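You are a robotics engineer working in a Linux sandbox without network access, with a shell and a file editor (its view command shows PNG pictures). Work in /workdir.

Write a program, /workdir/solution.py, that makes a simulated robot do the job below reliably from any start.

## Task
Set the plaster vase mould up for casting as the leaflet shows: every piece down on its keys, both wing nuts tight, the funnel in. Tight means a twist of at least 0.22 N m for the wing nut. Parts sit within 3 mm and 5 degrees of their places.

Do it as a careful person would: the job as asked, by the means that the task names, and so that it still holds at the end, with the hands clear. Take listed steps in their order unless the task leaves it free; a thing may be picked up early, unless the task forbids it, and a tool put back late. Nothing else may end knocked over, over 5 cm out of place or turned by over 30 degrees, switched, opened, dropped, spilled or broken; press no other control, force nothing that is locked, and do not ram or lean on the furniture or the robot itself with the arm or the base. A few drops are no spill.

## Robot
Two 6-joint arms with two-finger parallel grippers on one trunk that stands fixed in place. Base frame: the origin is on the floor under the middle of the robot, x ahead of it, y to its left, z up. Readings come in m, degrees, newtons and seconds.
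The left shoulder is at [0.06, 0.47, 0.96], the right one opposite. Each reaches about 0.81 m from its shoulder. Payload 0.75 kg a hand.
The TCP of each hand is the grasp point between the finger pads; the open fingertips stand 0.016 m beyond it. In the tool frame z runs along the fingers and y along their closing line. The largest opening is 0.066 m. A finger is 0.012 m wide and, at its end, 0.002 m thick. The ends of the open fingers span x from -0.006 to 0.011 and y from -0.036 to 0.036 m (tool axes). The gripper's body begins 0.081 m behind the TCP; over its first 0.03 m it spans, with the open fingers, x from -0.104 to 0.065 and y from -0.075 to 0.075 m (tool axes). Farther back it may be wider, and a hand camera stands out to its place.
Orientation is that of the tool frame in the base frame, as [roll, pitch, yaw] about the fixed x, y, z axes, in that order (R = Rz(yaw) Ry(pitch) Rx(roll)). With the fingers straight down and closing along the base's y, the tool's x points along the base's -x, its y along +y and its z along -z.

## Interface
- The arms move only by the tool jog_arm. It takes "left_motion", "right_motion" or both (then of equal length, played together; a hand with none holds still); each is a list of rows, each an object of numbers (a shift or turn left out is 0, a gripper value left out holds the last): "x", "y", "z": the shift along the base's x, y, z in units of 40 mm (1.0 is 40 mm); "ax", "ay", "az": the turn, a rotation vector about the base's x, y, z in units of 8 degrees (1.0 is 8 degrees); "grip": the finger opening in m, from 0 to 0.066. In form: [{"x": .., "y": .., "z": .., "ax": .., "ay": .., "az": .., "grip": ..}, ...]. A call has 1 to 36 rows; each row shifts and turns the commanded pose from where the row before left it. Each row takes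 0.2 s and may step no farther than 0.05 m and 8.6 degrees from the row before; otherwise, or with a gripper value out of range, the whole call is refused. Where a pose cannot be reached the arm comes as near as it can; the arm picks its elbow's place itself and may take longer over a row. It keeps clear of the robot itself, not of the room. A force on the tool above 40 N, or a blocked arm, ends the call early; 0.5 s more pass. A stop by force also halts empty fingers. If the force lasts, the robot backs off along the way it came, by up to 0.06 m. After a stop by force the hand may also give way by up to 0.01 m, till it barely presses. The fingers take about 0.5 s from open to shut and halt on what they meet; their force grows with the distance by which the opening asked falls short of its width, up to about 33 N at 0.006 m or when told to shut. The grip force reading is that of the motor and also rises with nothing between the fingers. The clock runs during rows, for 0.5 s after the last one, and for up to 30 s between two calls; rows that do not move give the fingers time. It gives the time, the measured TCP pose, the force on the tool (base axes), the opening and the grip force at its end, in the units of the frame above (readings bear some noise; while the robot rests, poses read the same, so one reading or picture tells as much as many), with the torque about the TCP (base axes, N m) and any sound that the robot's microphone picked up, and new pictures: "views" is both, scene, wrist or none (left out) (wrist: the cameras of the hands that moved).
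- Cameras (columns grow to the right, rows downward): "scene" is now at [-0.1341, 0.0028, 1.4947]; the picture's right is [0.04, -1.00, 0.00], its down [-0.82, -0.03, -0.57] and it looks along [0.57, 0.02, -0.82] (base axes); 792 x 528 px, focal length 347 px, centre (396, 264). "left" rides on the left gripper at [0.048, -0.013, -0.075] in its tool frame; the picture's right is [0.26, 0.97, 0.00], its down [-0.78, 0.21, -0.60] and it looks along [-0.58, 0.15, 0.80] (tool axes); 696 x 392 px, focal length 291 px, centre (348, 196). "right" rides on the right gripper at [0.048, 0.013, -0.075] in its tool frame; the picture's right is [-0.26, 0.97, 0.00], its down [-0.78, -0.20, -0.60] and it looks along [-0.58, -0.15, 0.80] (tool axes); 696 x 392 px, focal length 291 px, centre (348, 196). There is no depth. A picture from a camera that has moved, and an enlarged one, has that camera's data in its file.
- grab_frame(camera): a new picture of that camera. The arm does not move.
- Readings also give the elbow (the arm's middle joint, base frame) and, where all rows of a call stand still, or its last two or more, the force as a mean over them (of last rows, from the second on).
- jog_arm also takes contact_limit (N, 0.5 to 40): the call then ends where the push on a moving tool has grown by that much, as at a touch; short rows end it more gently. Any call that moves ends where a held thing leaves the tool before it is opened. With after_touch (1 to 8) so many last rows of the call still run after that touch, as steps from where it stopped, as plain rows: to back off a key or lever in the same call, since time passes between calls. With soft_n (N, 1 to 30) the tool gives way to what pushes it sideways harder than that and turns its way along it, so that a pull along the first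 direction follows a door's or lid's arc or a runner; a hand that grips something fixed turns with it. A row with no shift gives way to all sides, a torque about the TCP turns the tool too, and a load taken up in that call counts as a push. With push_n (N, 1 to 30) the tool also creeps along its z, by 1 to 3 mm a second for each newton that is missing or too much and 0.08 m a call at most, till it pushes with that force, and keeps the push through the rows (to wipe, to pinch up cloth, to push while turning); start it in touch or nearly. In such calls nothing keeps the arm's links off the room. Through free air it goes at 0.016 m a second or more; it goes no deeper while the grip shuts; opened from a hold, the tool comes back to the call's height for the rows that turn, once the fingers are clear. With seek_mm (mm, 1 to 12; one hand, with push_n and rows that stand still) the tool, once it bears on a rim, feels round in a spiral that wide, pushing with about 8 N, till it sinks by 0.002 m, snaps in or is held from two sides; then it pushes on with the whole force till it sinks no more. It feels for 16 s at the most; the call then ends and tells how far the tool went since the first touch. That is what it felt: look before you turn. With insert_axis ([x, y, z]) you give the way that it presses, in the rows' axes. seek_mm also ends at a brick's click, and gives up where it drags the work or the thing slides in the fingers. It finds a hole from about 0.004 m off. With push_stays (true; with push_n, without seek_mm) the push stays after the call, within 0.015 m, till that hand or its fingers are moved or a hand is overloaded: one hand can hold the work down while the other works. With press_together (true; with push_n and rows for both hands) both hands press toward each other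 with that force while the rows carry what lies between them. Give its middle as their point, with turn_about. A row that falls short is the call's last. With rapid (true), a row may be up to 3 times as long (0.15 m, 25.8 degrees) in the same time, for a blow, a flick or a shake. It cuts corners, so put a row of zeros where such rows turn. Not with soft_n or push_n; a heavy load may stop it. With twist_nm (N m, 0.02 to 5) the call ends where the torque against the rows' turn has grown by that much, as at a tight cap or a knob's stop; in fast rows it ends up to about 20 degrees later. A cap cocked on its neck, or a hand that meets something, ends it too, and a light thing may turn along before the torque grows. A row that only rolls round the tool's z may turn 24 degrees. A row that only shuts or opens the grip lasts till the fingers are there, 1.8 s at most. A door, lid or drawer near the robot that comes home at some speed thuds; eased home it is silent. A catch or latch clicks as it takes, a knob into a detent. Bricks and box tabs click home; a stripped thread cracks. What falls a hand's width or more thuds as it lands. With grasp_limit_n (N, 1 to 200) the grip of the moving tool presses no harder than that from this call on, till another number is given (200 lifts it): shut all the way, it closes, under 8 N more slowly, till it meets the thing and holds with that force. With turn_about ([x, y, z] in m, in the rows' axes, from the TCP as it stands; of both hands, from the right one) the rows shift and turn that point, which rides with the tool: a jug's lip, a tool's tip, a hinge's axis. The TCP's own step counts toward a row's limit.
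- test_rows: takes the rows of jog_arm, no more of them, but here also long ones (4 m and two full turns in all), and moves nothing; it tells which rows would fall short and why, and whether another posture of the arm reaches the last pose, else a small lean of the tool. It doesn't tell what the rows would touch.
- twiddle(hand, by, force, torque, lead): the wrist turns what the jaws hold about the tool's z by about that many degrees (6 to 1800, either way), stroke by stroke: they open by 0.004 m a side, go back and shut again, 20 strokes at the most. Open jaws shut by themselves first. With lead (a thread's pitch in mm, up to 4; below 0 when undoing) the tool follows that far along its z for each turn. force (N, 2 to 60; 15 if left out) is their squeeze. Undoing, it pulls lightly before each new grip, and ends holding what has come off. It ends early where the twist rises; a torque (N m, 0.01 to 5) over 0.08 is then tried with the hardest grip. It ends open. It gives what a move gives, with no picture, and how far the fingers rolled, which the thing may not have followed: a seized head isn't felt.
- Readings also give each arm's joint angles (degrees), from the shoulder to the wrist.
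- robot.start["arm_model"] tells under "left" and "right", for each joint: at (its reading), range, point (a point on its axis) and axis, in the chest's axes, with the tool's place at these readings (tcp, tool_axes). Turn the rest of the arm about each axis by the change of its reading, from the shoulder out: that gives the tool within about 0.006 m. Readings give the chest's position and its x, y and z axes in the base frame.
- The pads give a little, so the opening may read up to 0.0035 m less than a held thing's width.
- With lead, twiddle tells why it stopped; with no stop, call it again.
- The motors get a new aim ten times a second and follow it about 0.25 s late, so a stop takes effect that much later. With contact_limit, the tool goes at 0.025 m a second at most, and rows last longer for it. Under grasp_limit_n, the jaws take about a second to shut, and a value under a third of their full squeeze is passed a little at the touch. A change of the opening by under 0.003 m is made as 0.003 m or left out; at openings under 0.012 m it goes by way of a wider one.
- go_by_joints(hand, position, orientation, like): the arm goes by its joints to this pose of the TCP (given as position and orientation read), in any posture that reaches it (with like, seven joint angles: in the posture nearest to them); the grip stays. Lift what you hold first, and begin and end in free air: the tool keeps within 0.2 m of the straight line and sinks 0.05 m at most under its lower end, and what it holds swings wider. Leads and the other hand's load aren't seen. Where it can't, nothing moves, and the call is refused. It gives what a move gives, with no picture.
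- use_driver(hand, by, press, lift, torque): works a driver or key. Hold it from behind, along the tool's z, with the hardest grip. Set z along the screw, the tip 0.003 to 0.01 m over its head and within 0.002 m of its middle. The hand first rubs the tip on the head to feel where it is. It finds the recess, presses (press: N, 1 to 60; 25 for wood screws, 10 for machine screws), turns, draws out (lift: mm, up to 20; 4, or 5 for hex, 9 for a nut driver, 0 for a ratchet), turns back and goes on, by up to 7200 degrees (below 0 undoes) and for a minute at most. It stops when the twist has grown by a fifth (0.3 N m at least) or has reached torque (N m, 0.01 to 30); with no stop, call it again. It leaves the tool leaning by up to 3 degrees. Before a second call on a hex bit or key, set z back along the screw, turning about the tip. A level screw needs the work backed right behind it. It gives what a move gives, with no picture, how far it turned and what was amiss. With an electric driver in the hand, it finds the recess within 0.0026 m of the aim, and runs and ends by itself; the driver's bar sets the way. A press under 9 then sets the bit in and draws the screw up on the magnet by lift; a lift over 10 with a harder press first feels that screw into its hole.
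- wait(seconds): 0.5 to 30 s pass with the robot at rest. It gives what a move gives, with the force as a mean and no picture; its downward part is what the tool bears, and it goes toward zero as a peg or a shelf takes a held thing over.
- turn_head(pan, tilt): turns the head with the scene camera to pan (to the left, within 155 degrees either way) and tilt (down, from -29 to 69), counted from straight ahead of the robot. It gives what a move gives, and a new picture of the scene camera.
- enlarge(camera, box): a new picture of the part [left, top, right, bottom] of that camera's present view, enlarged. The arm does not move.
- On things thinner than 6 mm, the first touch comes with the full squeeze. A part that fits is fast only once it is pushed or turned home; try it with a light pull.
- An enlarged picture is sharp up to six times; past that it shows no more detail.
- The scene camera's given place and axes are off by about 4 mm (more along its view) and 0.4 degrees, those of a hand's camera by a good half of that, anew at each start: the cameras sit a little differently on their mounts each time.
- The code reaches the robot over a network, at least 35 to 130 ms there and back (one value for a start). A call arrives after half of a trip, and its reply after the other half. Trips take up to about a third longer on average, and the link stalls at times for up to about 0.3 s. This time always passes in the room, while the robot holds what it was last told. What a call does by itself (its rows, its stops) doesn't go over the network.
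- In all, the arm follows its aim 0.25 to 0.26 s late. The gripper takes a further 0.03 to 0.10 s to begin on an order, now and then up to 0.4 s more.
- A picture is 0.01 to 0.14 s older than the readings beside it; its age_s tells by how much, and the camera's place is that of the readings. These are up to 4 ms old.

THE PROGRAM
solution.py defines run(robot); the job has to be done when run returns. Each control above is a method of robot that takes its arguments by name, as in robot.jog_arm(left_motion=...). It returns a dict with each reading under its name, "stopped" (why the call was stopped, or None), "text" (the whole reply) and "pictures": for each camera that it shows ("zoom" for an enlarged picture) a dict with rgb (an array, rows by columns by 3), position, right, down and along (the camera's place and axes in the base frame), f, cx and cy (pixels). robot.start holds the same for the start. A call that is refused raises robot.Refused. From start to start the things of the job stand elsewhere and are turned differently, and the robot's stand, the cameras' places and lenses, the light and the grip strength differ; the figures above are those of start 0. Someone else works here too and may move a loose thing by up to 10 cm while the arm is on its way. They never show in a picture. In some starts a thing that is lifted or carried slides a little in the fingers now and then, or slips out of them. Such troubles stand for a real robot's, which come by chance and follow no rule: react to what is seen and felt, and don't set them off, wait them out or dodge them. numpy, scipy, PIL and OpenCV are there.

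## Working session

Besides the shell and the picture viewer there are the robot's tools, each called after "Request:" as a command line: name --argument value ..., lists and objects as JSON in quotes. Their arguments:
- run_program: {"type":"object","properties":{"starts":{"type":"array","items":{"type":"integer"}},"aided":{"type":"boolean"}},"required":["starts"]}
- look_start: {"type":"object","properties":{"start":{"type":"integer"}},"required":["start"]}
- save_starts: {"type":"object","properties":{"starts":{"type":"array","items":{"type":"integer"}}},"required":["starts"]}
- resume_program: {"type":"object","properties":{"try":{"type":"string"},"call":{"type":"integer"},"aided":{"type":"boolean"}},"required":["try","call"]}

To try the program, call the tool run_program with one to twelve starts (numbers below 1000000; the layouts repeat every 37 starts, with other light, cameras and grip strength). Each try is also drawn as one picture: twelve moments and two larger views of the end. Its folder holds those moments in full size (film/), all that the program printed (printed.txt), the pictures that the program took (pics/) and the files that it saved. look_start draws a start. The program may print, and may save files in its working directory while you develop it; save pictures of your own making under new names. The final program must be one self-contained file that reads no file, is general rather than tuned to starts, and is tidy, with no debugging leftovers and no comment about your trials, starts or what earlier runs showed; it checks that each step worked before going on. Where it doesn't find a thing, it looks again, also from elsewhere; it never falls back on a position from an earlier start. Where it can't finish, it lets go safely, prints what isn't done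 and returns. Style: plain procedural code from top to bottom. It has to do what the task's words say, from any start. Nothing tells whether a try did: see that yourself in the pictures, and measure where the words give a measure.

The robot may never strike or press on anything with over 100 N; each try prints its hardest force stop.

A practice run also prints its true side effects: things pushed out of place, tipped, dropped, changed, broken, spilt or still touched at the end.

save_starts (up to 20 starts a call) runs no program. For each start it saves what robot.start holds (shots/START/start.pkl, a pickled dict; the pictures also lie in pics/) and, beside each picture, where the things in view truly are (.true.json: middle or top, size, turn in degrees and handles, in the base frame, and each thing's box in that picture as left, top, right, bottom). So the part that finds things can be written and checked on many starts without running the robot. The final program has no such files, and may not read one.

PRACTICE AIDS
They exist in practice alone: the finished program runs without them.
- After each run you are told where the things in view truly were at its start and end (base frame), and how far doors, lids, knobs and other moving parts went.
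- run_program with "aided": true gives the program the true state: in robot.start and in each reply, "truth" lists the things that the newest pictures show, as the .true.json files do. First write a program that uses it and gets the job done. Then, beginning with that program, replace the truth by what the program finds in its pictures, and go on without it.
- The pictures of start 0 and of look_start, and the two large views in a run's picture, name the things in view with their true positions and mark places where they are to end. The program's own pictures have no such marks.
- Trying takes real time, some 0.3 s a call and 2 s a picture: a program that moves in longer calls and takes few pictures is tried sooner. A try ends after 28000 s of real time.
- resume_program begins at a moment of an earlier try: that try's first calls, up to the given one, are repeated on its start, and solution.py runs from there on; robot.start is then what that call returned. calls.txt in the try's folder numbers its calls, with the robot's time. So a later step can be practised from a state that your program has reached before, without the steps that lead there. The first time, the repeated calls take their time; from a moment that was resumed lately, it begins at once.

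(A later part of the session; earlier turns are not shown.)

```bash
cd /workdir/dev; cat p4_find.py p5_plan.py
```

```text
# ---------------------------------------------------------------- finding things

LEVEL = (6, 6, 0.2, 0.1, 0.1, 6)  # the slack of a thing that stands on a level top
SIDES = [(0, 90, 0), (0, -90, 0), (90, 0, 0), (-90, 0, 0)]
FALLS = {"funnel": [(0, 67.1, 0)], "blue": SIDES + [(0, 180, 0)], "pink": SIDES + [(0, -172.5, 0)]}
UPRIGHT = np.eye(4)


def kind_of(name):
    return name.rstrip("12")


def lying(name):
    """The poses in which a part that has fallen over may lie at the origin."""
    rests = []
    for turn in FALLS.get(kind_of(name), []):
        points = carry(pose(turn=turn), FORMS[name]["skin"])
        rests.append(pose(-np.r_[(points.min(axis=0) + points.max(axis=0))[:2] / 2, points[:, 2].min()], turn))
    return rests


def overhead(view, poses, centre, extent, cell):
    """A patch of the table as the same camera would show it if it looked straight down."""
    camera = poses[view["rig"]] @ view["mount"]
    down = pose(camera[:3, 3])
    down[:3, :3] = np.array([-Y, -X, -Z]).T
    columns, rows = np.meshgrid(np.arange(int(extent[1] / cell)), np.arange(int(extent[0] / cell)))
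    corner = np.array(centre) + np.array(extent) / 2
    points = np.dstack([corner[0] - cell * rows, corner[1] - cell * columns, 0 * rows + BOARD])
    coarse = cell * view["f"] / size(np.r_[centre, BOARD] - camera[:3, 3])
    rgb = sample(cv2.GaussianBlur(view["rgb"], (0, 0), 0.4 * coarse), project(view, camera, points)[0])
    return {"rig": view["rig"], "mount": inv(poses[view["rig"]]) @ down, "maps": edge_maps(rgb), "rgb": rgb,
            "f": (camera[2, 3] - BOARD) / cell, "centre": (corner - camera[:2, 3])[::-1] / cell,
            "middle": np.array(centre), "cell": cell}


def guesses_by_edges(patch, poses, name, rest, count):
    """The best (score, pose) guesses for a thing that rests in a given way anywhere in an overhead patch."""
    form, (rows, columns) = FORMS[name], patch["rgb"].shape[:2]
    floor, level = TABLE if name == "board" else BOARD, np.abs(rest[2, :3]) @ form["dims"]
    maps = np.array([cv2.GaussianBlur(m, (0, 0), 1.0) for m in patch["maps"]])
    step = np.degrees(3 * patch["cell"] / (form["dims"][0] / 2))
    yaws = np.linspace(0, form["period"], int(form["period"] / step) + 2)[:-1]
    low, high, scores = (-(columns // 2), -(rows // 2)), (columns // 2, rows // 2), []
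    for yaw in yaws:
        trial = {patch["rig"]: poses[patch["rig"]], name: flat(*patch["middle"], floor, yaw) @ rest}
        own, pixels, normals, _ = visible_edges(patch, trial, name, FORMS)
        high_up = np.flatnonzero(np.abs(carry(rest, own)[:, 2] - level) < 0.021)
        few = high_up[np.linspace(0, len(high_up) - 1, min(len(high_up), 90)).astype(int)]
        scores.append(votes(maps, pixels[few], normals[few], low, high))
    height = (poses[patch["rig"]] @ patch["mount"])[2, 3] - floor - level
    return [(value, flat(*(patch["middle"] - (np.array([v, u]) + low[::-1]) * height / patch["f"]), floor,
                         yaws[np.argmax([score[v, u] for score in scores])] + flip) @ rest)
            for value, u, v in peaks(np.max(scores, axis=0), count, 5) for flip in (0, 180)[:1 + toppled(rest)]]


def guesses_by_tint(patch, poses, name, rest, count):
    """(Score, pose) guesses for a thing that rests in a given way where an overhead patch has most of its tint."""
    tint = cv2.GaussianBlur(patch["rgb"] @ np.float32(FORMS[name]["tint"]), (0, 0), 0.015 / patch["cell"])
    eye = (poses[patch["rig"]] @ patch["mount"])[:3, 3]
    return [(value, flat(*eye[:2] - ((u, v) - patch["centre"])[::-1] * (eye[2] - BOARD - level) / patch["f"], BOARD, yaw)
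             @ rest) for value, u, v in peaks(tint, 3, int(0.05 / patch["cell"]))
            for level in (0.02, 0.026, 0.032) for yaw in np.arange(0, 360, 1080 / count)]


def corners_of(name, T):
    return carry(T, FORMS[name]["corners"])


def floor_of(name, T):
    return carry(T, FORMS[name]["skin"])[:, 2].min()


def footprint(name, T, margin=0.0):
    middle, sides, yaw = cv2.minAreaRect(np.float32(corners_of(name, T)[:, :2] / MM))
    return middle, tuple(np.array(sides) + 2 * margin / MM), yaw


def overlap(one, two):
    return cv2.rotatedRectangleIntersection(one, two)[0] != cv2.INTERSECT_NONE


def over_board(board, point, margin=0.0):
    return bool(np.all(np.abs(carry(inv(board), point)[:2]) < FORMS["board"]["dims"][:2] / 2 - margin))


def tint_fits(view, poses, name):
    form, camera = FORMS[name], poses[view["rig"]] @ view["mount"]
    colour = sample(view["rgb"], project(view, camera, carry(poses[name], form["face"]))[0][None])[0].mean(axis=0)
    return colour @ form["tint"] >= 0.5 * size(colour - colour.mean()) * size(form["tint"])


def enough(name, T=UPRIGHT):
    """The share of a thing's edges that a picture has to bear out."""
    return 0.58 if name == "funnel" else 0.84 if toppled(T) else 0.72


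def on_mould(poses, name):
    return name in PARTS and name in poses and floor_of(name, poses[name]) > BOARD + 0.008


def placed(poses, name, T):
    """The poses with this thing at T; the base takes along what is on it."""
    if name != "base" or name not in poses:
        return poses | {name: T}
    T = T @ flat(0, 0, 0, 180 * (abs(wrap(yaw_of(T) - yaw_of(poses[name]))) > 90))
    return poses | {part: T @ inv(poses[name]) @ poses[part] for part in PARTS if on_mould(poses, part)} | {name: T}


def check_guess(view, poses, name, guess):
    """Fits a thing from a guess; gives the share of its edges that the view bears out, and its pose.
    The share is None where the view shows too little of the place."""
    trial, eye = placed(poses, name, guess), (poses[view["rig"]] @ view["mount"])[:3, 3]
    (share, count), = fit([(view, name)], trial, FORMS, {name: (trial[name], LEVEL)}, (2.5, 1.5, 0.9, 0.6))
    middle = carry(trial[name], FORMS[name]["dims"] * Z / 2)
    if name != "board" and abs(floor_of(name, guess) - BOARD) < 0.004 and not over_board(poses["board"], middle, -0.002):
        lower = nudged(trial[name], (middle - eye) * (TABLE - BOARD) / (middle - eye)[2])
        return check_guess(view, poses, name, lower)
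    if count < 0.3 * len(outline(FORMS[name], carry(inv(guess), eye))[0]):
        return None, guess
    return share * (1 if tint_fits(view, trial, name) else 0.7), trial[name]


def leaflet_frame(board):
    """The middle of the board's far edge, with x pointing away; the leaflet stands behind it."""
    return flat(*board[:2, 3], TABLE, wrap(yaw_of(board) + 90, 180)) @ pose((FORMS["board"]["dims"][1] / 2, 0, 0))


def search(patches, poses, name, rest=UPRIGHT):
    """Looks in (view, patch) pairs for a thing that rests in a given way, where nothing else is known to be.
    Gives the best share of its edges that is borne out, and the pose."""
    guess, count = guesses_by_edges, 16 if kind_of(name) == "nut" else 6
    if name == "funnel" and toppled(rest):
        guess, count = guesses_by_tint, 72
    guesses = [(value, T, view) for view, patch in patches for value, T in guess(patch, poses, name, rest, count)]
    taken = [footprint(other, poses[other], -0.007) for other in ["base"] + PARTS
             if other in poses and other != name and not on_mould(poses, other)]
    checks = []
    for _, T, view in sorted(guesses, key=lambda guess: -guess[0]):
        behind = carry(inv(leaflet_frame(poses["board"])), T[:3, 3]) if "board" in poses else np.zeros(3)
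        if (behind[0] < 0.06 or abs(behind[1]) > 0.3) and len(checks) < count and \
                not any(overlap(footprint(name, T, -0.005), place) for place in taken):
            checks.append(check_guess(view, poses, name, T))
    share, T = max(checks, key=lambda check: check[0] or 0.0, default=(None, None))
    dbg("  search", name, share and round(share, 2), T is not None and (T[:3, 3].round(3), round(yaw_of(T))))  # DBG
    return (share, T) if share else (0.0, rest)


def find_missing(poses, missing, looks):
    """Searches (view, middle of a patch) pairs for the missing things; gives those that it doesn't find."""
    patches, left = {}, []
    for name in missing:
        cell = 0.001 if name.startswith("nut") else 0.0018
        if cell not in patches:
            patches[cell] = [(view, overhead(view, poses, middle, (0.5, 0.5), cell)) for view, middle in looks]
        share, T = search(patches[cell], poses, name)
        if share < enough(name) + 0.13:
            fallen = [search(patches[cell], poses, name, rest) for rest in lying(name)]
            share, T = max([(share, T)] + fallen, key=lambda found: found[0] - 0.08 * toppled(found[1]))
        if share > enough(name, T):
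            poses.update(placed(poses, name, T))
        else:
            left.append(name)
    return left


# ---------------------------------------------------------------- planning
# A hold is the tool's pose in the frame of the thing it grips; a way is (cost, arm, hold).

SEATS = {"foot": (0, 14), "blue": (28, 32), "pink": (28, 68), "top": (0, 104), "bar": (0, 120),
         "nut": (ROD_X, 132), "funnel": (0, 108)}
GRIPS = {  # the pinch's height, its offsets along the thing, and the hand's yaws
    "foot": [(11, range(-40, 41, 10), (0, 180))], "top": [(10, range(-40, 41, 10), (0, 180))],
    "blue": [(25, (-10, 0, 10), (0, 180))], "pink": [(25, (-10, 0, 10), (0, 180))],
    "bar": [(8.5, range(-40, 41, 20), (0, 180))], "funnel": [(47, [0], range(0, 360, 30))],
    "nut": [(7.5, [0], (0, 180, 20, 200, -20, 160)), (14, [0], (90, 270))]}
FALLEN_GRIPS = {"blue": [(18, [0], (0, 180)), (18, (-22, 22), (90, 270))], "funnel": [(47, [0], (0, 180))]}
FALLEN_GRIPS["pink"] = FALLEN_GRIPS["blue"]
PINCH = pose((0.0035, 0, 0.013))
FERRY_COST = {"funnel": 3}  # it topples easily


def near(one, two, distance):
    return size(one[:3, 3] - two[:3, 3]) < distance


def seat_of(poses, name):
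    """Where a part belongs. Of two like parts the left one takes the left seat, if both are free."""
    x, z = SEATS[kind_of(name)]
    if name == "funnel" and on_mould(poses, "top") and on_mould(poses, "bar"):
        return flat(*(poses["top"][:2, 3] + poses["bar"][:2, 3]) / 2, poses["base"][2, 3] + z * MM)
    seats = [poses["base"] @ flat(0, 0, 0, yaw) @ pose((x * MM, 0, z * MM)) for yaw in (0, 180)]
    twins = [poses[other] for other in poses if other != name and kind_of(other) == kind_of(name)]
    for seat, other in (seats, seats[::-1]):
        if near(poses[name], seat, 0.03) or any(near(twin, other, 0.03) for twin in twins):
            return seat
    leftmost = all(poses[name][1, 3] >= twin[1, 3] for twin in twins)
    return (max if leftmost else min)(seats, key=lambda seat: seat[1, 3])


def foresee(poses, base, name):
    """The poses as they will be when this part's turn comes."""
    poses = poses | {"base": base}
    return poses | {other: seat_of(poses, other) for other in PARTS[:PARTS.index(name)] if other in poses}


def obstacles(poses, floor, skip=None):
    """What a hand has to keep off: points of the things above a floor, the floor, and the leaflet."""
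    points = np.vstack([carry(T, FORMS[name]["skin"]) for name, T in poses.items() if name in FORMS and name != skip])
    return SimpleNamespace(points=points[points[:, 2] > floor + 0.003], floor=floor,
                           leaflet=inv(leaflet_frame(poses["board"])))


def loaded(opening, name, hold):
    """The bodies of the gripper and of the thing that it holds, in the tool frame."""
    hand, thing = gripper(opening), FORMS[name]
    return {"solids": hand["solids"] + [planes @ hold for planes in thing["solids"]],
            "corners": np.vstack([hand["corners"], carry(inv(hold), thing["corners"])])}


def clearance(arm, T, body, room):
    """How far a hand and its forearm keep from the things, the leaflet and the robot's deck,
    and how far from the floor."""
    own, forearm, corners = carry(inv(T), room.points), wrist_of(arm, T), carry(T, body["corners"])
    gaps = [(planes[:, :3] @ own.T + planes[:, 3:]).max(axis=0).min(initial=1) for planes in body["solids"]]
    along = np.clip((room.points - arm.shoulder) @ forearm / (forearm @ forearm), 0, 1)
    gaps.append(np.linalg.norm(room.points - arm.shoulder - np.outer(along, forearm), axis=1).min(initial=1) - 0.04)
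    x, y, z = carry(room.leaflet, corners).T
    gaps.append(np.maximum(0.02 + 0.56 * np.maximum(z, 0.08) - x, np.abs(y) - 0.3).min())
    gaps.append(np.maximum(corners[:, 0] - 0.19, corners[:, 2] - 0.84).min())
    return min(gaps), corners[:, 2].min() - room.floor


def width_at(name, hold):
    return float(np.ptp(carry(inv(hold), FORMS[name]["corners"])[:, 1]))


def opening_for(name, hold):
    return min(WIDE, round(width_at(name, hold) + 0.018, 3))


def strain(arm, T, opening, room, margin):
    """The cost of a pose of the tool; infinite if it can't be taken with that margin."""
    spare = min(spare_reach(arm, T), spare_reach(arm, raised(T, 0.03)))
    if spare < 2 * margin - 0.004 or T[2, 2] > 30 * (0.005 - margin) - 0.55:
        return np.inf
    free, height = clearance(arm, T, gripper(opening), room)
    if free < margin or height < margin - 0.0045:
        return np.inf
    angles = posture(arm, T)
    if np.any(np.abs(angles - arm.limits.mean(axis=1)) > np.ptp(arm.limits, axis=1) / 2 - 2000 * margin) \
            or angles[4] < 3000 * margin:
        return np.inf
    return max(0, 0.02 - spare) / 0.005 + max(0, 0.014 - free) / 0.003 + (angles[5] / 150) ** 4


def workable(poses, name, T, ways, margin=0.005):
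    """Those of the ways that can be taken with the thing at T, with their strain added, best first."""
    room = obstacles(poses | {name: T}, floor_of(name, T), name if name != "base" else None)
    rated = [(cost + strain(arm, T @ hold, opening_for(name, hold), room, margin), arm, hold)
             for cost, arm, hold in ways]
    return sorted((way for way in rated if way[0] < np.inf), key=lambda way: way[0])


def all_ways(arms, name, fallen=False):
    """The ways to grip a part, if it has fallen over from all round; those that have failed before cost more."""
    grips, leans = (FALLEN_GRIPS, range(-180, 180, 10)) if fallen else (GRIPS, range(-40, 41, 10))
    ways = []
    for height, offsets, yaws in grips[kind_of(name)]:
        for x, yaw, lean, arm in itertools.product(offsets, yaws, leans, arms):
            hold = flat(0, 0, height * MM, yaw) @ upright((x * MM, 0, 0), 0, lean) @ inv(PINCH)
            failures = sum(part == name and np.allclose(hold, other) for part, other in arm.shunned)
            ways.append(((lean / 20) ** 2 + (x / 25) ** 2 + (name != "funnel") * (yaw % 180 > 0) + failures, arm, hold))
    return ways


def seating_plans(arms, poses, name):
    """All (way, seat) by which the part could be set on its seat, whatever its present place."""
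    step, ways = 30 if kind_of(name) == "nut" else max(FORMS[name]["period"], 60), all_ways(arms, name)
    seats = [seat_of(poses, name) @ flat(0, 0, 0, yaw) for yaw in range(0, 360, step)]
    return [(way, seat) for seat in seats for way in workable(poses, name, seat, ways)]


def best_plan(poses, name, T, plans):
    """The cheapest of the (way, goal) plans by which the part can be picked up at T, or None."""
    best = {}
    for way, goal in sorted(plans, key=lambda plan: -plan[0][0]):
        best[way[1].name, id(way[2])] = way, goal
    ways = workable(poses, name, T, [way for way, _ in best.values()])
    return (ways[0], best[ways[0][1].name, id(ways[0][2])][1]) if ways else None


def on_board(poses, name, T):
    """How far the thing's corners keep inside the board's edges."""
    corners = carry(inv(poses["board"]) @ T, FORMS[name]["corners"])
    return (FORMS["board"]["dims"][:2] / 2 - np.abs(corners[:, :2])).min()


def ring_place(poses):
    return tuple(carry(poses["board"], (0.2, 0, 0))[:2] / MM), (30, 30), 0


def lane(poses, target):
    """The footprints that the base sweeps on its way to the target."""
    shift, turn = gap(target, poses["base"])
    return [footprint("base", nudged(poses["base"], share * shift, share * turn), 0.012)
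            for share in np.linspace(0, 1, 5)]


def in_lane(name, T, places):
    return any(overlap(footprint(name, T), place) for place in places)


def free_spots(poses, name):
    """(Cost, pose) of the spots on the board where a part has room."""
    taken = [footprint(other, T) for other, T in poses.items() if other in FORMS and other not in (name, "board")]
    taken.append(ring_place(poses))
    spots, yaws = [], range(0, 360, 90 if name == "funnel" else 45)
    for x, y, yaw in itertools.product(np.arange(-0.36, 0.37, 0.02), np.arange(-0.14, 0.15, 0.02), yaws):
        T = poses["board"] @ flat(x, y, BOARD - TABLE, yaw)
        inside = on_board(poses, name, T)
        if inside > 0.005 and not near(T, poses[name], 0.02):
            crowded = [any(overlap(footprint(name, T, margin), place) for place in taken) for margin in (0.012, 0.03)]
            if not crowded[0]:
                spots.append((0.2 * size(T[:3, 3] - poses[name][:3, 3]) + 0.04 * crowded[1] + 0.02 * (inside < 0.015), T))
    return spots


def ferry_plan(arms, poses, name, ways, target, places):
    """A (way, goal) that takes a part to a free spot, off the given places, from which it can be seated
    with the base at its target; or else to one from which the other hand can take it on."""
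    future = foresee(poses, target, name)
    plans, spots = seating_plans(arms, future, name), free_spots(poses, name)
    setters = [arm for arm in arms if any(way[1] is arm for way, _ in plans)]
    takers = [arm for arm in setters if not any(way[1] is arm for way in ways)]
    for direct in (True, False):
        hands, found = setters if direct else takers, []
        ranked = [(cost + max(0.54, min(size(T[:2, 3] - arm.shoulder[:2]) for arm in hands)), T) for cost, T in spots
                  if hands and min(size(T[:2, 3] - way[1].shoulder[:2]) for way in ways) < 0.68
                  and not (direct and in_lane(name, T, places))]
        for rank, T in sorted(ranked, key=lambda spot: spot[0])[:500]:
            onward = workable(poses, name, T, ways[:24])
            then = onward and (best_plan(future, name, T, plans) if direct
                               else workable(poses, name, T, all_ways(takers, name)))
            if then:
                found.append((rank + 0.01 * (onward[0][0] + then[0][0]), onward[0], T))
            if len(found) == 12:
                break
        if found:
            return min(found, key=lambda plan: plan[0])[1:]
    return None


def righting_plan(arms, poses, name):
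    """A (part, way, goal) that stands a fallen part on a free spot, or else lays it so that it can be stood up next."""
    ways = all_ways(arms, name, True)
    firsts, lasts = workable(poses, name, poses[name], ways), [way for way in ways if way[2][2, 2] < -0.6]
    spots = sorted(free_spots(poses, name), key=lambda spot: spot[0])
    for rest in [UPRIGHT] + lying(name):
        fitting, plans = [way for way in firsts if (rest @ way[2])[2, 2] < -0.55], []
        for _, spot in spots[:1200] if fitting else []:
            onward = workable(poses, name, spot @ rest, fitting)
            then = onward and (onward if rest is UPRIGHT else workable(poses, name, spot @ rest, lasts))
            if then:
                plans.append((onward[0][0] + then[0][0], name, onward[0], spot @ rest))
            if len(plans) == 24:
                break
        if plans:
            return min(plans, key=lambda plan: plan[0])[1:]
    return None


def clearing_plan(arms, poses, name, target):
    """A (part, way, goal) that ferries this part, or else a neighbour that is in the hand's way."""
    loose = [part for part in PARTS if part in poses and (part == name or not on_mould(poses, part))]
    for part in sorted(loose, key=lambda part: size(poses[part][:3, 3] - poses[name][:3, 3]))[:4]:
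        places, without = lane(poses, target), {other: T for other, T in poses.items() if other != part}
        if part != name:
            places.append(footprint(name, poses[name], 0.08))
            before, after = (workable(scene, name, poses[name], all_ways(arms, name)) for scene in (poses, without))
            if len(after) == len(before):
                continue
        ways = workable(poses, part, poses[part], all_ways(arms, part))
        plan = ways and ferry_plan(arms, poses, part, ways, target, places)
        if plan:
            return part, *plan
    return None


def hooks(arms, poses, name):
    """For a top that lies too far off for any hold: the ways to set shut fingers into its hole, best first."""
    T = poses[name]
    if name != "top" or min(size(T[:2, 3] - arm.shoulder[:2]) for arm in arms) < 0.59:
        return []
    ways = [((lean / 20) ** 2, arm, upright((0, 0, 0.012), yaw, lean) @ inv(PINCH))
            for arm, yaw, lean in itertools.product(arms, range(0, 360, 20), range(-35, 36, 5))]
    return workable(poses, name, T, ways)


def base_margin(arms, poses, T):
    """The reach to spare, with the fingers straight down, over the rods of a base at T; and, leaning a little,
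    over the seats of the halves."""
    halves = [poses[name][1, 3] for name in PARTS[1:5] if name in poses] or [0.0]
    setter = arms[0] if np.mean(halves) >= 0 else arms[1]
    rods = [max(spare_reach(arm, upright(point, 0)) for arm in arms) - 0.014
            for point in carry(T, box((-ROD_X, ROD_X), [0], [165]) * MM)]
    seats = [spare_reach(setter, upright(point, 0)) + 0.025 for point in carry(T, box((-28, 28), [0], [130]) * MM)]
    return min(rods + seats)


def seating_cost(arms, poses, target, name):
    """What it costs to seat a part from where it is, with the base at a target; None if it can't be done."""
    future = foresee(poses, target, name)
    plan = best_plan(future, name, poses[name], seating_plans(arms, future, name))
    return plan and plan[0][0]


def base_target(arms, poses):
    """The place on the board where the arms can work on the base and least has to be ferried for it."""
    now, options, parts = poses["base"], [], [name for name in PARTS if name in poses]
    for x, y, turn in itertools.product(np.arange(0.28, 0.5, 0.01), np.arange(-0.14, 0.15, 0.01), range(-90, 91, 10)):
        T = flat(x, y, BOARD, yaw_of(now) + turn)
        inside = on_board(poses, "base", T)
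        if inside > -0.03:
            cost = 400 * max(0, 0.012 - base_margin(arms, poses, T)) + 200 * max(0, 0.003 - inside)
            options.append((cost + 5 * size(T[:3, 3] - now[:3, 3]) + abs(turn) / 30, T))
    rated, shortlist = [], []
    for cost, T in sorted(options, key=lambda option: option[0])[:400]:
        places = lane(poses, T)
        blockers = [name for name in parts if in_lane(name, poses[name], places)]
        cost += 100 * any(overlap(ring_place(poses), place) for place in places)
        rated.append((cost + sum(FERRY_COST.get(name, 1) for name in blockers), T, blockers))
    for cost, T, blockers in sorted(rated, key=lambda option: option[0]):
        if len(shortlist) < 5 and not any(near(T, other, 0.025) and size(gap(T, other)[1]) < 15 for _, other in shortlist):
            costs = {name: seating_cost(arms, poses, T, name) for name in parts if name not in blockers}
            cost += sum(1.5 * FERRY_COST.get(name, 1) if c is None else 0.15 * c for name, c in costs.items())
            shortlist.append((cost, T))
    return min(shortlist, key=lambda option: option[0])[1]


def rod_plan(arms, poses, target):
    """A way for each arm to grip a rod, and a goal toward the target that both can draw the base to."""
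    shift, turn = gap(target, poses["base"])
    for along, round_ in ((1, 1), (1, 0.5), (0.5, 0.5), (1, 0.25), (0.5, 0.25), (0.25, 0.25), (1, 0), (0.5, 0), (0, 0.15)):
        goal, pairs = nudged(poses["base"], along * shift, round_ * turn), []
        if max(size(along * shift) / 0.008, size(round_ * turn) / 4) < 1 or along != round_ and \
                any(in_lane(name, poses[name], lane(poses, goal)) for name in PARTS if name in poses):
            continue
        for end in (1, -1):
            choices = []
            for arm in arms:
                holds = [upright((end * arm.side * ROD_X * MM, 0, 0.07), yaw, lean) @ pose((-0.003, 0, -0.004))
                         for yaw in range(0, 360, 15) for lean in (35, 45, 55)]
                ways = [(5 * hold[2, 2] + 5, arm, hold) for hold in holds]
                choices.append(workable(poses, "base", goal, workable(poses, "base", poses["base"], ways)))
            pairs += [(left, right) for left, right in itertools.product(*choices)
                      if all(size(carry(left[2] - right[2], -back * Z)) > 0.2 for back in (0.1, 0.2))]
        if pairs:
            return min(pairs, key=lambda pair: pair[0][0] + pair[1][0]), goal
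    return None


def to_clear(arms, poses, target):
    """The parts that lie in the base's way, and the others that could not be seated from where they are."""
    parts, places = [name for name in PARTS if name in poses], lane(poses, target)
    blockers = [name for name in parts if target is not poses["base"] and in_lane(name, poses[name], places)]
    return blockers, (name for name in parts if name not in blockers and seating_cost(arms, poses, target, name) is None)
```

```bash
cd /workdir/dev; cat p6_look.py
```

```text
# ---------------------------------------------------------------- looking

HAND_SLACK, KNOWN = (8, 8, 5, 5, 5, 5), (2, 2, 0.3, 0.2, 0.2, 1)
KEYED, PERCHED, THREADED = (2, 2, 0.05, 0.05, 0.05, 2), (2, 2, 1, 2, 2, 3), (0.5, 0.5, 3, 1, 1, 10)
HAND_REACH, ASTRAY = (8, 8, 6, 4, 4, 4), (12, 12, 12, 8, 8, 12)
FINE = (1.5, 1.0, 0.6, 0.4, 0.25)
def keep_sight(job, kind, arm, *args):  # DBG
    import pickle  # DBG
    if hasattr(job.robot, "calls"): pickle.dump((kind, job.poses, arm, args), open(f"s{SHOWN[0] + 1:03d}_{job.robot.calls}.pkl", "wb"))  # DBG


def scene_view(job, points):
    """An enlarged picture of these points from the head."""
    pixels = project(job.whole, job.poses["head"], points)[0]
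    middle, span = (pixels.min(axis=0) + pixels.max(axis=0)) / 2, np.ptp(pixels, axis=0)
    frame = np.array(job.whole["rgb"].shape[1::-1])
    reach = frame / 2 * np.clip((span / frame).max(), 1 / 6, 1)
    middle = np.clip(middle, reach, frame - reach)
    reply = job.robot.enlarge(camera="scene", box=np.r_[middle - reach, middle + reach].astype(int).tolist())
    return make_view(reply["pictures"]["zoom"], "head", np.eye(4))


def wrist_picture(job, arm):
    picture = job.robot.grab_frame(camera=arm.name)["pictures"][arm.name]
    arm.read = camera_pose(picture) @ inv(arm.told_mount)
    arm.angles = solve_joints(arm, arm.read, arm.angles, False)
    return picture


def mean_share(support):
    shares, counts = np.array(support).reshape(-1, 2).T
    return float(shares @ counts / (counts.sum() + 10))


def borne_out(links, support, mover):
    """The share of edges that the pictures bear out, in those links that change as the mover moves."""
    views = {}
    for (view, name), entry in zip(links, support):
        if (view["rig"] == mover) != (name == mover):
            views.setdefault(id(view), []).append(entry)
    counts = [sum(count for _, count in entries) for entries in views.values()]
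    return mean_share([(np.dot(*np.transpose(entries)) / max(count, 1), min(count, 200))
                       for entries, count in zip(views.values(), counts)])


def lock_on(links, poses, forms, free, mover, reach, sure=1.0, spreads=(1.8, 1.1, 0.7, 0.45)):
    """Fits from where the mover is thought to be and, unless that gives a sure share, from the places within
    its reach that the views suggest. Gives the best share of edges borne out, and the poses that go with it."""
    def fitted(start):
        trial = poses | {mover: start}
        return borne_out(links, fit(links, trial, forms, free, spreads), mover), trial

    results = [fitted(poses[mover])]
    if results[0][0] < sure:
        results += map(fitted, likely_places(links, poses, forms, mover, reach))
    return max(results, key=lambda result: result[0])


def lock_thing(view, poses, forms, name, slack, reach, sure=0.85):
    """Locks on to one thing in a view, trying a nut at all its turns; gives the share and the thing's pose."""
    results = []
    for yaw in (0, 30, -30, 60, -60, 90) if kind_of(name) == "nut" else [0]:
        guess = poses[name] @ flat(0, 0, 0, yaw)
        share, trial = lock_on([(view, name)], poses | {name: guess}, forms, {name: (guess, slack)}, name, reach, sure)
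        results.append((share, trial[name]))
        if share > sure:
            break
    return max(results, key=lambda result: result[0])


def find_mount(job, arm):
    """Finds where a hand's camera really sits, from the fingers' edges at two openings."""
    poses, forms, links = {"camera": arm.told_mount}, {}, []
    for opening in (0.025, WIDE):
        set_grip(job, [arm], opening)
        poses[opening], forms[opening] = np.eye(4), gripper(arm.width) | {"solids": []}
        links.insert(0, (make_view(wrist_picture(job, arm), "camera", np.eye(4)), opening))
    free = {"camera": (arm.told_mount, (2.5, 2.5, 2.5, 0.2, 0.2, 0.2))}
    share, poses = lock_on(links, poses, forms, free, "camera", (3, 3, 2, 0.2, 0.2, 0.2), 1, (1.5, 1.0, 0.6, 0.35, 0.2))
    dbg("mount", arm.name, round(share, 2), *((g * k).round(2) for g, k in zip(gap(poses["camera"], arm.told_mount), (1000, 1))))  # DBG
    show(links[0][0], poses, [WIDE], forms, "mount")  # DBG
    arm.mount = poses["camera"] if share > 0.5 else arm.told_mount


def holding(arm):
    return bool(arm.held) and arm.width > max(0.004, width_at(arm.held, arm.hold) - 0.014)


def check_hold(arm, picture):
    """Finds how the held thing sits in the fingers, where it may have slid or swung; tells whether it is there."""
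    name = arm.held
    links, forms = [(make_view(picture, "hand", arm.mount), name)], {"hand": gripper(arm.width), name: FORMS[name]}
    results = []
    for swing in (0, 20, -20):
        guess = PINCH @ pose(turn=(0, swing, 0)) @ inv(arm.hold @ PINCH)
        results.append(lock_on(links, {"hand": np.eye(4), name: guess}, forms, {name: (guess, (4, 1, 4, 1.5, 6, 1.5))},
                               name, (6, 0.7, 6, 1, 8, 1), 0.85, (1.5, 0.9, 0.5, 0.3)))
        if results[-1][0] > 0.7:
            break
    share, poses = max(results, key=lambda result: result[0])
    dbg("   hold", round(share, 2), *((g * k).round(1) for g, k in zip(gap(poses[name], inv(arm.hold)), (1000, 1))))  # DBG
    if share > 0.45:
        arm.hold = inv(poses[name])
    return share > 0.45


def neighbours(job, T):
    return [name for name in FORMS if name in job.poses and (name == "board" or near(job.poses[name], T, 0.25))]


def mould_anchors(job):
    return ["base"] + [name for name in PARTS if name in job.done]


def take_error(arm, tool, share, telling):
    """Keeps how far the tool truly is from where it reads, if the pictures leave no doubt."""
    error = gap(tool, arm.read)
    dbg("   sight", round(share, 2), (error[0] / MM).round(1), error[1].round(1), "off", ((error[0] - arm.error[0]) / MM).round(1), (error[1] - arm.error[1]).round(1), "L" * int(telling))  # DBG
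    sound = share > 0.6 and size(error[0]) < 0.035 and size(error[1]) < 14
    if sound:
        arm.error = error
        if telling:
            learn_error(arm)
    return sound


def take_pose(job, name, T):
    """Keeps a thing's pose as seen; that corrects a nut's count of turns, as it may have slipped in the fingers."""
    if on_rod(job.poses, name):
        job.turned[name] += wrap(yaw_of(job.poses[name]) - yaw_of(T), 180)
    job.poses[name] = T


def sight_thing(job, arm, name, again):
    """Finds where the empty hand truly is, and the thing that it is to grip; tells whether it could."""
    keep_sight(job, "thing", arm, name, again)  # DBG
    view = make_view(wrist_picture(job, arm), "hand", arm.mount)
    poses, forms = job.poses | {"hand": true_pose(arm)}, FORMS | {"hand": gripper(arm.width)}
    mounted = on_mould(poses, name)
    others = mould_anchors(job) if mounted else neighbours(job, poses["hand"])
    names = [name] + [other for other in others if other != name]
    links, free = [(view, other) for other in names], {"hand": (poses["hand"], HAND_SLACK)}
    _, poses = lock_on(links, poses, forms, free, "hand", HAND_REACH, 0.8 if again else 1)
    slack = THREADED if on_rod(poses, name) else KEYED if name in job.done else PERCHED if mounted else LEVEL
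    poses[name] = lock_thing(view, poses, forms, name, slack, slack)[1]
    free |= {other: (poses[other], KNOWN if other != name else slack) for other in names}
    support = fit(links, poses, forms, free, FINE)
    dbg("   thing", *((g * k).round(1) for g, k in zip(gap(poses[name], job.poses[name]), (1000, 1))), ' '.join(f"{n}:{s:.2f}/{c}" for (v, n), (s, c) in zip(links, support) if c))  # DBG
    show(view, poses, names, forms, "sight")  # DBG
    share = mean_share(support[:1] if again or support[0][1] > 40 else support)
    if not take_error(arm, poses["hand"], share, not again and mean_share(support) > 0.75):
        return False
    take_pose(job, name, poses[name])
    return True


def sight_load(job, arm, anchors, again):
    """Finds where the hand and its load truly are, against the anchors if there are any; tells whether it could."""
    keep_sight(job, "load", arm, anchors, again)  # DBG
    picture, name = wrist_picture(job, arm), arm.held
    if not (holding(arm) and check_hold(arm, picture)):
        return False
    fingers = [planes @ inv(arm.hold) for planes in gripper(arm.width)["solids"]]
    forms = FORMS | {name: FORMS[name] | {"solids": FORMS[name]["solids"] + fingers}}
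    poses = job.poses | {name: true_pose(arm) @ inv(arm.hold)}
    view = make_view(picture, name, arm.hold @ arm.mount)
    head = scene_view(job, np.vstack([corners_of(other, poses[other]) for other in anchors[:1] + [name]]))
    others = [other for other in neighbours(job, poses[name]) if other not in anchors + [name]]
    main = [(head, name)] + list(itertools.product((view, head), anchors))
    links = main + [(view, other) for other in others]
    free = {name: (poses[name], HAND_SLACK)}
    if anchors:
        free["head"] = poses["head"], (1.5, 1.5, 1.5, 0.1, 0.1, 0.1)
    _, poses = lock_on(links, poses, forms, free, name, HAND_REACH, 0.8 if again else 1)
    support = fit(links, poses, forms, free | {other: (poses[other], KNOWN) for other in others}, FINE)
    dbg("   load", ' '.join(f"{'H' if v is head else ''}{n}:{s:.2f}/{c}" for (v, n), (s, c) in zip(links, support) if c and (v is view or n == name)))  # DBG
    show(view, poses, anchors + others + [name], forms, "sight", head)  # DBG
    share = borne_out(links, support, name)
    return take_error(arm, poses[name] @ arm.hold, share, not again and share > 0.75)


def is_seated(poses, name):
    if name not in poses:
        return False
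    off = inv(seat_of(poses, name)) @ poses[name]
    yaw = wrap(yaw_of(off), 1 if kind_of(name) == "nut" else FORMS[name]["period"])
    return size(off[:2, 3]) < 0.003 and -0.004 < off[2, 3] < 0.0025 and tilt_of(off) < 3 and abs(yaw) < 3


def on_rod(poses, name):
    """Whether this is a nut that has gone down over its rod."""
    if kind_of(name) != "nut" or name not in poses:
        return False
    off = poses[name][:3, 3] - seat_of(poses, name)[:3, 3]
    return size(off[:2]) < 0.005 and -0.005 < off[2] < 0.013


def check_mould(job):
    """Measures the parts on the base in a close picture; forgets those that aren't there."""
    view, poses = scene_view(job, corners_of("base", job.poses["base"])), dict(job.poses)
    firm = [name for name in PARTS if name in job.done and kind_of(name) != "nut"]
    links, free = [(view, name) for name in ["base"] + firm], {"head": (poses["head"], (4, 4, 4, 0.4, 0.4, 0.4))}
    fit(links, poses, FORMS, free)
    support = fit(links, poses, FORMS, free | {name: (poses[name], KEYED) for name in firm}, FINE)
    firm = [name for name, (share, count) in zip(firm, support[1:]) if share > 0.5 or count < 20]
    dbg("  firm", ' '.join(f"{n}:{s:.2f}{(gap(poses[n], seat_of(poses, n))[0][:2] / MM).round(1)}" for (_, n), (s, c) in list(zip(links, support))[1:] if s < 0.7 or n in ("top", "bar")))  # DBG
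    for name in [name for name in PARTS if on_mould(poses, name)]:
        if name not in firm:
            slack = THREADED if on_rod(poses, name) else PERCHED
            results = [lock_thing(view, poses, FORMS, name, slack, np.maximum(slack, 3))]
            for drop in (0, 0.015, 0.03) if results[0][0] < 0.7 else []:
                results.append(lock_thing(view, poses | {name: raised(poses[name], -drop)}, FORMS, name, ASTRAY, ASTRAY))
            share, poses[name] = max(results, key=lambda result: result[0] + 0.12 * (result is results[0]))
            dbg("  mould", name, round(share, 2), len(results), *((g * k).round(1) for g, k in zip(gap(poses[name], seat_of(poses, name)), (1000, 1))))  # DBG
            if share < 0.5:
                del poses[name], job.poses[name]
            if not on_rod(poses, name):
                job.done, job.tight = job.done - {name}, job.tight - {name}
        if name in poses:
            take_pose(job, name, poses[name])
    show(view, poses, ["base"] + [name for name in PARTS if on_mould(poses, name)], FORMS, "mould")  # DBG


def survey(job):
    """Finds all things anew with the head's camera, first where they were, then anywhere; gives the missing ones."""
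    poses, first, missing = job.poses, "base" not in job.poses, ["base"]
    tiles = {y: scene_view(job, box((0.25, 0.72), (y - 0.25, y + 0.25), [BOARD])) for y in (0.28, 0, -0.28)}
    looks, parts = [(tile, (0.48, y)) for y, tile in tiles.items()], sorted(PARTS, key=lambda n: -FORMS[n]["dims"][1])
    for name in [name for name in ["base"] + parts if name in poses and not on_mould(poses, name)]:
        share, T = check_guess(tiles[min(tiles, key=lambda y: abs(y - poses[name][1, 3]))], poses, name, poses[name])
        if share is None or share > enough(name, T):
            poses.update(placed(poses, name, T))
            missing = [other for other in missing if other != name]
        elif name != "base":
            del poses[name]
        if share is not None and share <= enough(name, T): dbg("  gone", name, round(share, 2))  # DBG
    missing = find_missing(poses, missing, looks)
    if not missing and any(on_mould(poses, name) for name in PARTS):
        check_mould(job)
    missing += find_missing(poses, [name for name in parts if name not in poses], looks)
    if first:
        names = [name for name in poses if name in FORMS]
        free = {name: (poses[name], (10, 10, 0.1, 0.05, 0.05, 6)) for name in names}
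        free["head"] = poses["head"], (3, 3, 8, 0.4, 0.4, 0.2)
        fit(list(itertools.product(tiles.values(), names)), poses, FORMS, free, (1.5, 1.0, 0.6, 0.4, 0.3))
    return missing


def search_by_hand(job, arm, missing):
    """Looks for the missing things with a hand's camera, from where it is; gives those that it doesn't find."""
    view = make_view(wrist_picture(job, arm), "hand", arm.mount)
    poses, forms = job.poses | {"hand": true_pose(arm)}, FORMS | {"hand": gripper(arm.width)}
    links = [(view, name) for name in FORMS if name in poses and name not in missing]
    share, poses = lock_on(links, poses, forms, {"hand": (poses["hand"], HAND_SLACK)}, "hand", HAND_REACH, 1, (4, 2.5, 1.5, 1))
    show(view, poses, [name for _, name in links], forms, "search")  # DBG
    if take_error(arm, poses["hand"], share, False):
        camera = poses["hand"] @ arm.mount
        middle = camera[:2, 3] + camera[:2, 2] * (BOARD - camera[2, 3]) / camera[2, 2]
        missing = find_missing(poses, missing, [(view, middle)])
        job.poses.update({name: poses[name] for name in FORMS if name in poses})
    return missing
```

```bash
cd /workdir/dev; cat p7_handle.py
```

```text
# ---------------------------------------------------------------- handling

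FINGERTIPS = box([3.5], (-30, 30), [15]) * MM
ENTRY = {"bar": ROD_TOP - SEATS["bar"][1], "nut": ROD_TOP - SEATS["nut"][1], "funnel": SPOUT}  # mm over the seat
ENTERED = {"bar": 0.0225, "nut": 0.0105, "funnel": 0.018}  # heights at which a part is surely over its rod or in its hole


def body_of(arm):
    return loaded(arm.width, arm.held, arm.hold) if arm.held else gripper(arm.width)


def room_for(job, arm, floor=BOARD):
    return obstacles(job.poses, floor, arm.held)


def travel(job, arm, goal):
    """Takes the tool up, across at the lowest clear height, and down to a true pose."""
    arm.error = expected_error(arm, posture(arm, goal))
    goal, body = as_read(arm, goal), body_of(arm)
    room, end = room_for(job, arm) if "board" in job.poses else None, posture(arm, goal)
    for height in max(arm.read[2, 3], goal[2, 3]) + np.arange(0, 0.3, 0.02):
        up = straight(arm, arm.angles, raised(arm.read, height - arm.read[2, 3]))
        down = straight(arm, end, raised(goal, height - goal[2, 3]))[::-1] + [end]
        across = swept(arm, up[-1], down[0])
        if not room or all(min(clearance(arm, forward(arm, angles)[0], body, room)) > 0.022 for angles in across):
            break
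    return follow(job, [(arm, up + across + down[1:])])


def park(job, arm):
    """Takes a hand out of the head's view, and sets its aim afresh by a move of the joints."""
    if not arm.parked:
        home = upright((0.3, 0.45 * arm.side, 1.0), 0)
        if not (travel(job, arm, home) or travel(job, arm, home)):
            return
        turn = Rotation.from_matrix(home[:3, :3]).as_euler("xyz", degrees=True)
        with contextlib.suppress(job.robot.Refused):
            note(job, job.robot.go_by_joints(hand=arm.name, position=home[:3, 3].tolist(), orientation=turn.tolist()))
            arm.aim, arm.bias, arm.doubt = home, SAG, 10.0
        arm.parked = True


def come_over(job, arm, goal, hover):
    """Brings the tool over a true pose, high enough to be clear of everything before it has seen where it is."""
    body, room = body_of(arm), room_for(job, arm)
    entry = next((height for height in hover + np.arange(0.012, 0.25, 0.005)
                  if min(clearance(arm, raised(goal, height), body, room)) > 0.02), 0.25)
    return travel(job, arm, raised(goal, entry))


def level_with(arm, goal):
    """The goal, raised to the tool's height."""
    return raised(goal, max(0.0, true_pose(arm)[2, 3] - goal[2, 3]))


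def sink_to(job, arm, goal):
    """Lowers the tool through free air to a true pose; gives how far above it the tool stays."""
    for _ in range(3):
        if true_pose(arm)[2, 3] - goal[2, 3] > 0.0015:
            glide(job, arm, goal, 0.004)
    return true_pose(arm)[2, 3] - goal[2, 3]


def relax(job, arm):
    """Takes the strain off the joints, so that the hand stays put when it lets go."""
    follow(job, [(arm, [arm.angles])], free=False)


def back_off(job, arm, height=0.03):
    return shift_by(job, arm, (0, 0, height), 0.008)


def reach_for(job, arm, name, hold, hover):
    """Brings the fingers down to a hold on a thing, by sight; tells whether they got there."""
    if not come_over(job, arm, job.poses[name] @ hold, hover):
        return False
    if not sight_thing(job, arm, name, False):
        if name != "base" and not on_mould(job.poses, name):
            del job.poses[name]
        return False
    if not workable(job.poses, name, job.poses[name], [(0, arm, hold)], 0.001):
        return False
    goal = job.poses[name] @ hold
    if not (glide(job, arm, level_with(arm, goal)) and glide(job, arm, raised(goal, hover))
            and sight_thing(job, arm, name, True)):
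        return False
    goal = job.poses[name] @ hold
    if not settle(job, arm, raised(goal, hover), FINGERTIPS, 0.0012 if kind_of(name) == "nut" else 0.002):
        return False
    short = sink_to(job, arm, goal)
    dbg("  reach", name, "short", round(short / MM, 1), (gap(true_pose(arm), goal)[0] / MM).round(1))  # DBG
    if short > 0.004:
        back_off(job, arm)
    return short <= 0.004


def grip(job, arm, name, hold, hover):
    """Shuts the fingers on a thing; tells whether they have it as planned."""
    set_grip(job, [arm], opening_for(name, hold))
    if not reach_for(job, arm, name, hold, hover):
        return False
    set_grip(job, [arm], 0.0, grasp_limit_n=14 if name == "funnel" else 200)
    dbg("  grip", name, "width", arm.width, job.reply[arm.name + "_grasp_force"])  # DBG
    if abs(arm.width - (0.007 if name == "base" else width_at(name, hold))) < 0.005:
        return True
    set_grip(job, [arm], opening_for(name, hold))
    back_off(job, arm)
    return False


def hover_for(poses, name, hold):
    """The height over its hold at which the open fingers are just clear of a part."""
    return corners_of(name, poses[name])[:, 2].max() - (poses[name] @ hold @ PINCH)[2, 3] + 0.013


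def pick(job, arm, name, hold):
    """Takes a part up; tells whether it is in the hand."""
    if not grip(job, arm, name, hold, hover_for(job.poses, name, hold)):
        arm.shunned.append((name, hold))
        return False
    arm.held, arm.hold = name, hold
    return back_off(job, arm) and holding(arm)


def draw_in(job, arm, name, hold):
    """Draws a part toward the shoulder, with the shut fingers in its hole."""
    set_grip(job, [arm], 0.0)
    drawn = reach_for(job, arm, name, hold, hover_for(job.poses, name, hold))
    if drawn:
        way = (arm.shoulder - job.poses[name][:3, 3]) * (1, 1, 0)
        way *= 1 - 0.57 / size(way)
        drawn = shift_by(job, arm, way, 0.004, free=False)
        job.poses[name] = nudged(job.poses[name], way)
        shift_by(job, arm, -0.025 * arm.read[:3, 2], 0.006)
    set_grip(job, [arm], 0.03)
    return drawn


def release(job, arm):
    """Opens the fingers on what they hold and draws them up clear of it."""
    name = arm.held
    relax(job, arm)
    job.poses[name], arm.held = true_pose(arm) @ inv(arm.hold), None
    set_grip(job, [arm], opening_for(name, arm.hold))
    back_off(job, arm)


def underside(arm):
    """Points of the held part's underside, in the tool frame."""
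    return carry(inv(arm.hold), FORMS[arm.held]["face"] * (1, 1, 0))


def hover_at(job, arm, T, anchors, slack=0.0012):
    """Holds the load still at a pose in free air, true to it by sight."""
    return (glide(job, arm, T @ arm.hold) and sight_load(job, arm, anchors, True)
            and settle(job, arm, T @ arm.hold, underside(arm), slack))


def lower_to(job, arm, T, anchors):
    """Lowers the load to a pose, with little force; gives how far over it the load stays, or None if it isn't seen."""
    for past in (0.003, 0.006):
        glide(job, arm, raised(T @ arm.hold, -past), 0.004, free=False)
        if not sight_load(job, arm, anchors, True):
            return None
        over = carry(true_pose(arm) - T @ arm.hold, underside(arm))[:, 2].max()
        dbg("  lower over", round(over / MM, 1), *((g * k).round(1) for g, k in zip(gap(true_pose(arm) @ inv(arm.hold), T), (1000, 1))))  # DBG
        if not 0.002 < over < 0.0042:
            break
    return over


def put_down(job, arm, goal):
    """Stands the held part on the board: gently by sight, and by feel where that leaves a doubt."""
    name = arm.held
    if not come_over(job, arm, goal @ arm.hold, 0.012):
        return False
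    sight_load(job, arm, [], False)
    if not (holding(arm) and glide(job, arm, level_with(arm, goal @ arm.hold))):
        return False
    hover_at(job, arm, raised(goal, 0.012), [], 0.003)
    over = lower_to(job, arm, goal, [])
    if not holding(arm):
        return False
    for past in (0.008, 0.016, 0.024) if over is None or over > 0.002 else []:
        glide(job, arm, raised(goal @ arm.hold, -past), 0.004, free=False)
        dbg("  put down short", (gap(true_pose(arm), goal @ arm.hold)[0] / MM).round(1))  # DBG
        if gap(true_pose(arm), goal @ arm.hold)[0][2] + past > 0.0045:
            break
    release(job, arm)
    job.poses[name] = nudged(goal, (job.poses[name] - goal)[:3, 3] * (1, 1, 0))
    return True


def let_go(job, arm):
    """After a step that went wrong: stands a held part back on the board, or notes that it has left the hand."""
    for _ in range(3):
        if not holding(arm):
            break
        name, ways = arm.held, [(0, arm, arm.hold)]
        goal = job.poses[name]
        if on_mould(job.poses, name) or not workable(job.poses, name, goal, ways, 0.002):
            spots = sorted(free_spots(job.poses, name), key=lambda spot: spot[0])
            goal = next((T for _, T in spots if workable(job.poses, name, T, ways, 0.002)), spots[0][1])
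        dbg("PUT BACK", name, job.reply["time_s"])  # DBG
        put_down(job, arm, goal)
    if holding(arm):
        shift_by(job, arm, (0, 0, BOARD - 0.005 - floor_of(arm.held, true_pose(arm) @ inv(arm.hold))), free=False)
        release(job, arm)
    if arm.held:
        name, last, arm.held = arm.held, true_pose(arm) @ inv(arm.hold), None
        dbg("LOST", name, last[:3, 3], arm.width, job.reply["time_s"])  # DBG
        if overlap(footprint(name, last), footprint("base", job.poses["base"], -0.02)):
            job.poses[name] = raised(last, min(0.0, seat_of(job.poses, name)[2, 3] + 0.03 - last[2, 3]))
        set_grip(job, [arm], WIDE)


def put_on(job, arm, seat):
    """Lowers the held part on to its keys, or over the rods, or into its hole. A second half comes down
    well aside of the first and then moves in."""
    name, kind, anchors = arm.held, kind_of(arm.held), mould_anchors(job)
    beside = kind in ("blue", "pink") and kind in map(kind_of, job.done)
    goal, aside = (seat @ pose((shift * beside, 0, 0)) for shift in (0.001, 0.007))
    height = ENTRY.get(kind, KEY_HEIGHT) * MM + 0.006
    if not (come_over(job, arm, aside @ arm.hold, FORMS[name]["dims"][2] if beside else height)
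            and sight_load(job, arm, anchors, False)):
        return False
    if beside and not (glide(job, arm, level_with(arm, aside @ arm.hold))
                       and hover_at(job, arm, raised(aside, height), anchors, 0.003)):
        return False
    for _ in range(5):
        if not (workable(job.poses, name, goal, [(0, arm, arm.hold)], 0.001)
                and glide(job, arm, level_with(arm, goal @ arm.hold))):
            return False
        if hover_at(job, arm, raised(goal, height), anchors):
            over = lower_to(job, arm, raised(goal, ENTERED.get(kind, 0.0)), anchors)
            if over is not None and over <= 0.002:
                if kind in ("bar", "funnel"):
                    over = lower_to(job, arm, goal, anchors)
                return holding(arm) and (kind != "funnel" or over is None or over < 0.006)
        back_off(job, arm, max(0.0, goal[2, 3] + height - carry(true_pose(arm), underside(arm))[:, 2].min()))
        if not sight_load(job, arm, anchors, True):
            return False
    return False


def top_shift(job):
    """The shift that brings the top's hole under the bar's, as that will lie under tight nuts: they turn it
    against both rods. Lengthwise the bar rides along with the top, for as far as its play goes."""
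    top, bar = (carry(inv(job.poses["base"]), job.poses[name][:3, 3]) for name in ("top", "bar"))
    lengthwise = np.clip(2 * bar[0] - top[0], min(bar[0], -MM), max(bar[0], MM))
    miss = size((bar[0] - top[0], job.bar_rest - top[1]))
    return miss, job.poses["base"][:3, :2] @ (lengthwise - top[0], job.bar_rest - top[1])


def line_up(job, arm, hold):
    """Shifts the top on its keys, under the loose bar, so that the funnel will pass both holes."""
    shift = top_shift(job)[1]
    dbg("LINE UP", arm.name, (shift / MM).round(1), job.reply["time_s"])  # DBG
    if not grip(job, arm, "top", hold, hover_for(job.poses, "top", hold)):
        return False
    across = job.poses["top"][:3, 1]
    pushed = across * (across @ ((true_pose(arm) - job.poses["top"] @ hold) @ PINCH)[:3, 3])
    dbg("  pushed", (pushed / MM).round(1))  # DBG
    settle(job, arm, nudged(true_pose(arm), shift - pushed), FINGERTIPS, 0.0006)
    relax(job, arm)
    set_grip(job, [arm], WIDE)
    return back_off(job, arm)


def slide_base(job, ways, goal):
    """Draws the base to a goal with a hand on each rod. The shoulders give way, so they are led by their lag."""
    gripped = [arm for _, arm, hold in ways if grip(job, arm, "base", hold, 0.01)]
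    if len(gripped) == 2:
        start, paths = job.poses["base"], []
        shift, turn = gap(goal, start)
        shares = eased(int(max(size(shift) / 0.006, size(turn) / 2)) + 1)
        for arm in gripped:
            hold, path = inv(start) @ true_pose(arm), [arm.angles]
            for share in shares:
                path.append(solve_joints(arm, as_read(arm, nudged(start, share * shift, share * turn) @ hold), path[-1]))
            paths.append((arm, path))
        ends = [path[-1] for _, path in paths]
        for _ in range(3):
            ran = follow(job, paths, free=False)
            lags = [(end - arm.angles) * np.eye(6)[0] for arm, end in zip(gripped, ends)]
            dbg("  slid", [(end - arm.angles).round(1).tolist() for arm, end in zip(gripped, ends)])  # DBG
            if not ran or np.abs(lags).max() < 0.4:
                break
            paths = [(arm, list(path[-1] + np.outer(eased(4), lag.clip(-2.5, 2.5))))
                     for (arm, path), lag in zip(paths, lags)]
        follow(job, [(arm, [arm.angles]) for arm in gripped], free=False)
        job.poses["base"] = goal
    if gripped:
        set_grip(job, gripped, 0.05)
    return len(gripped) == 2
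```

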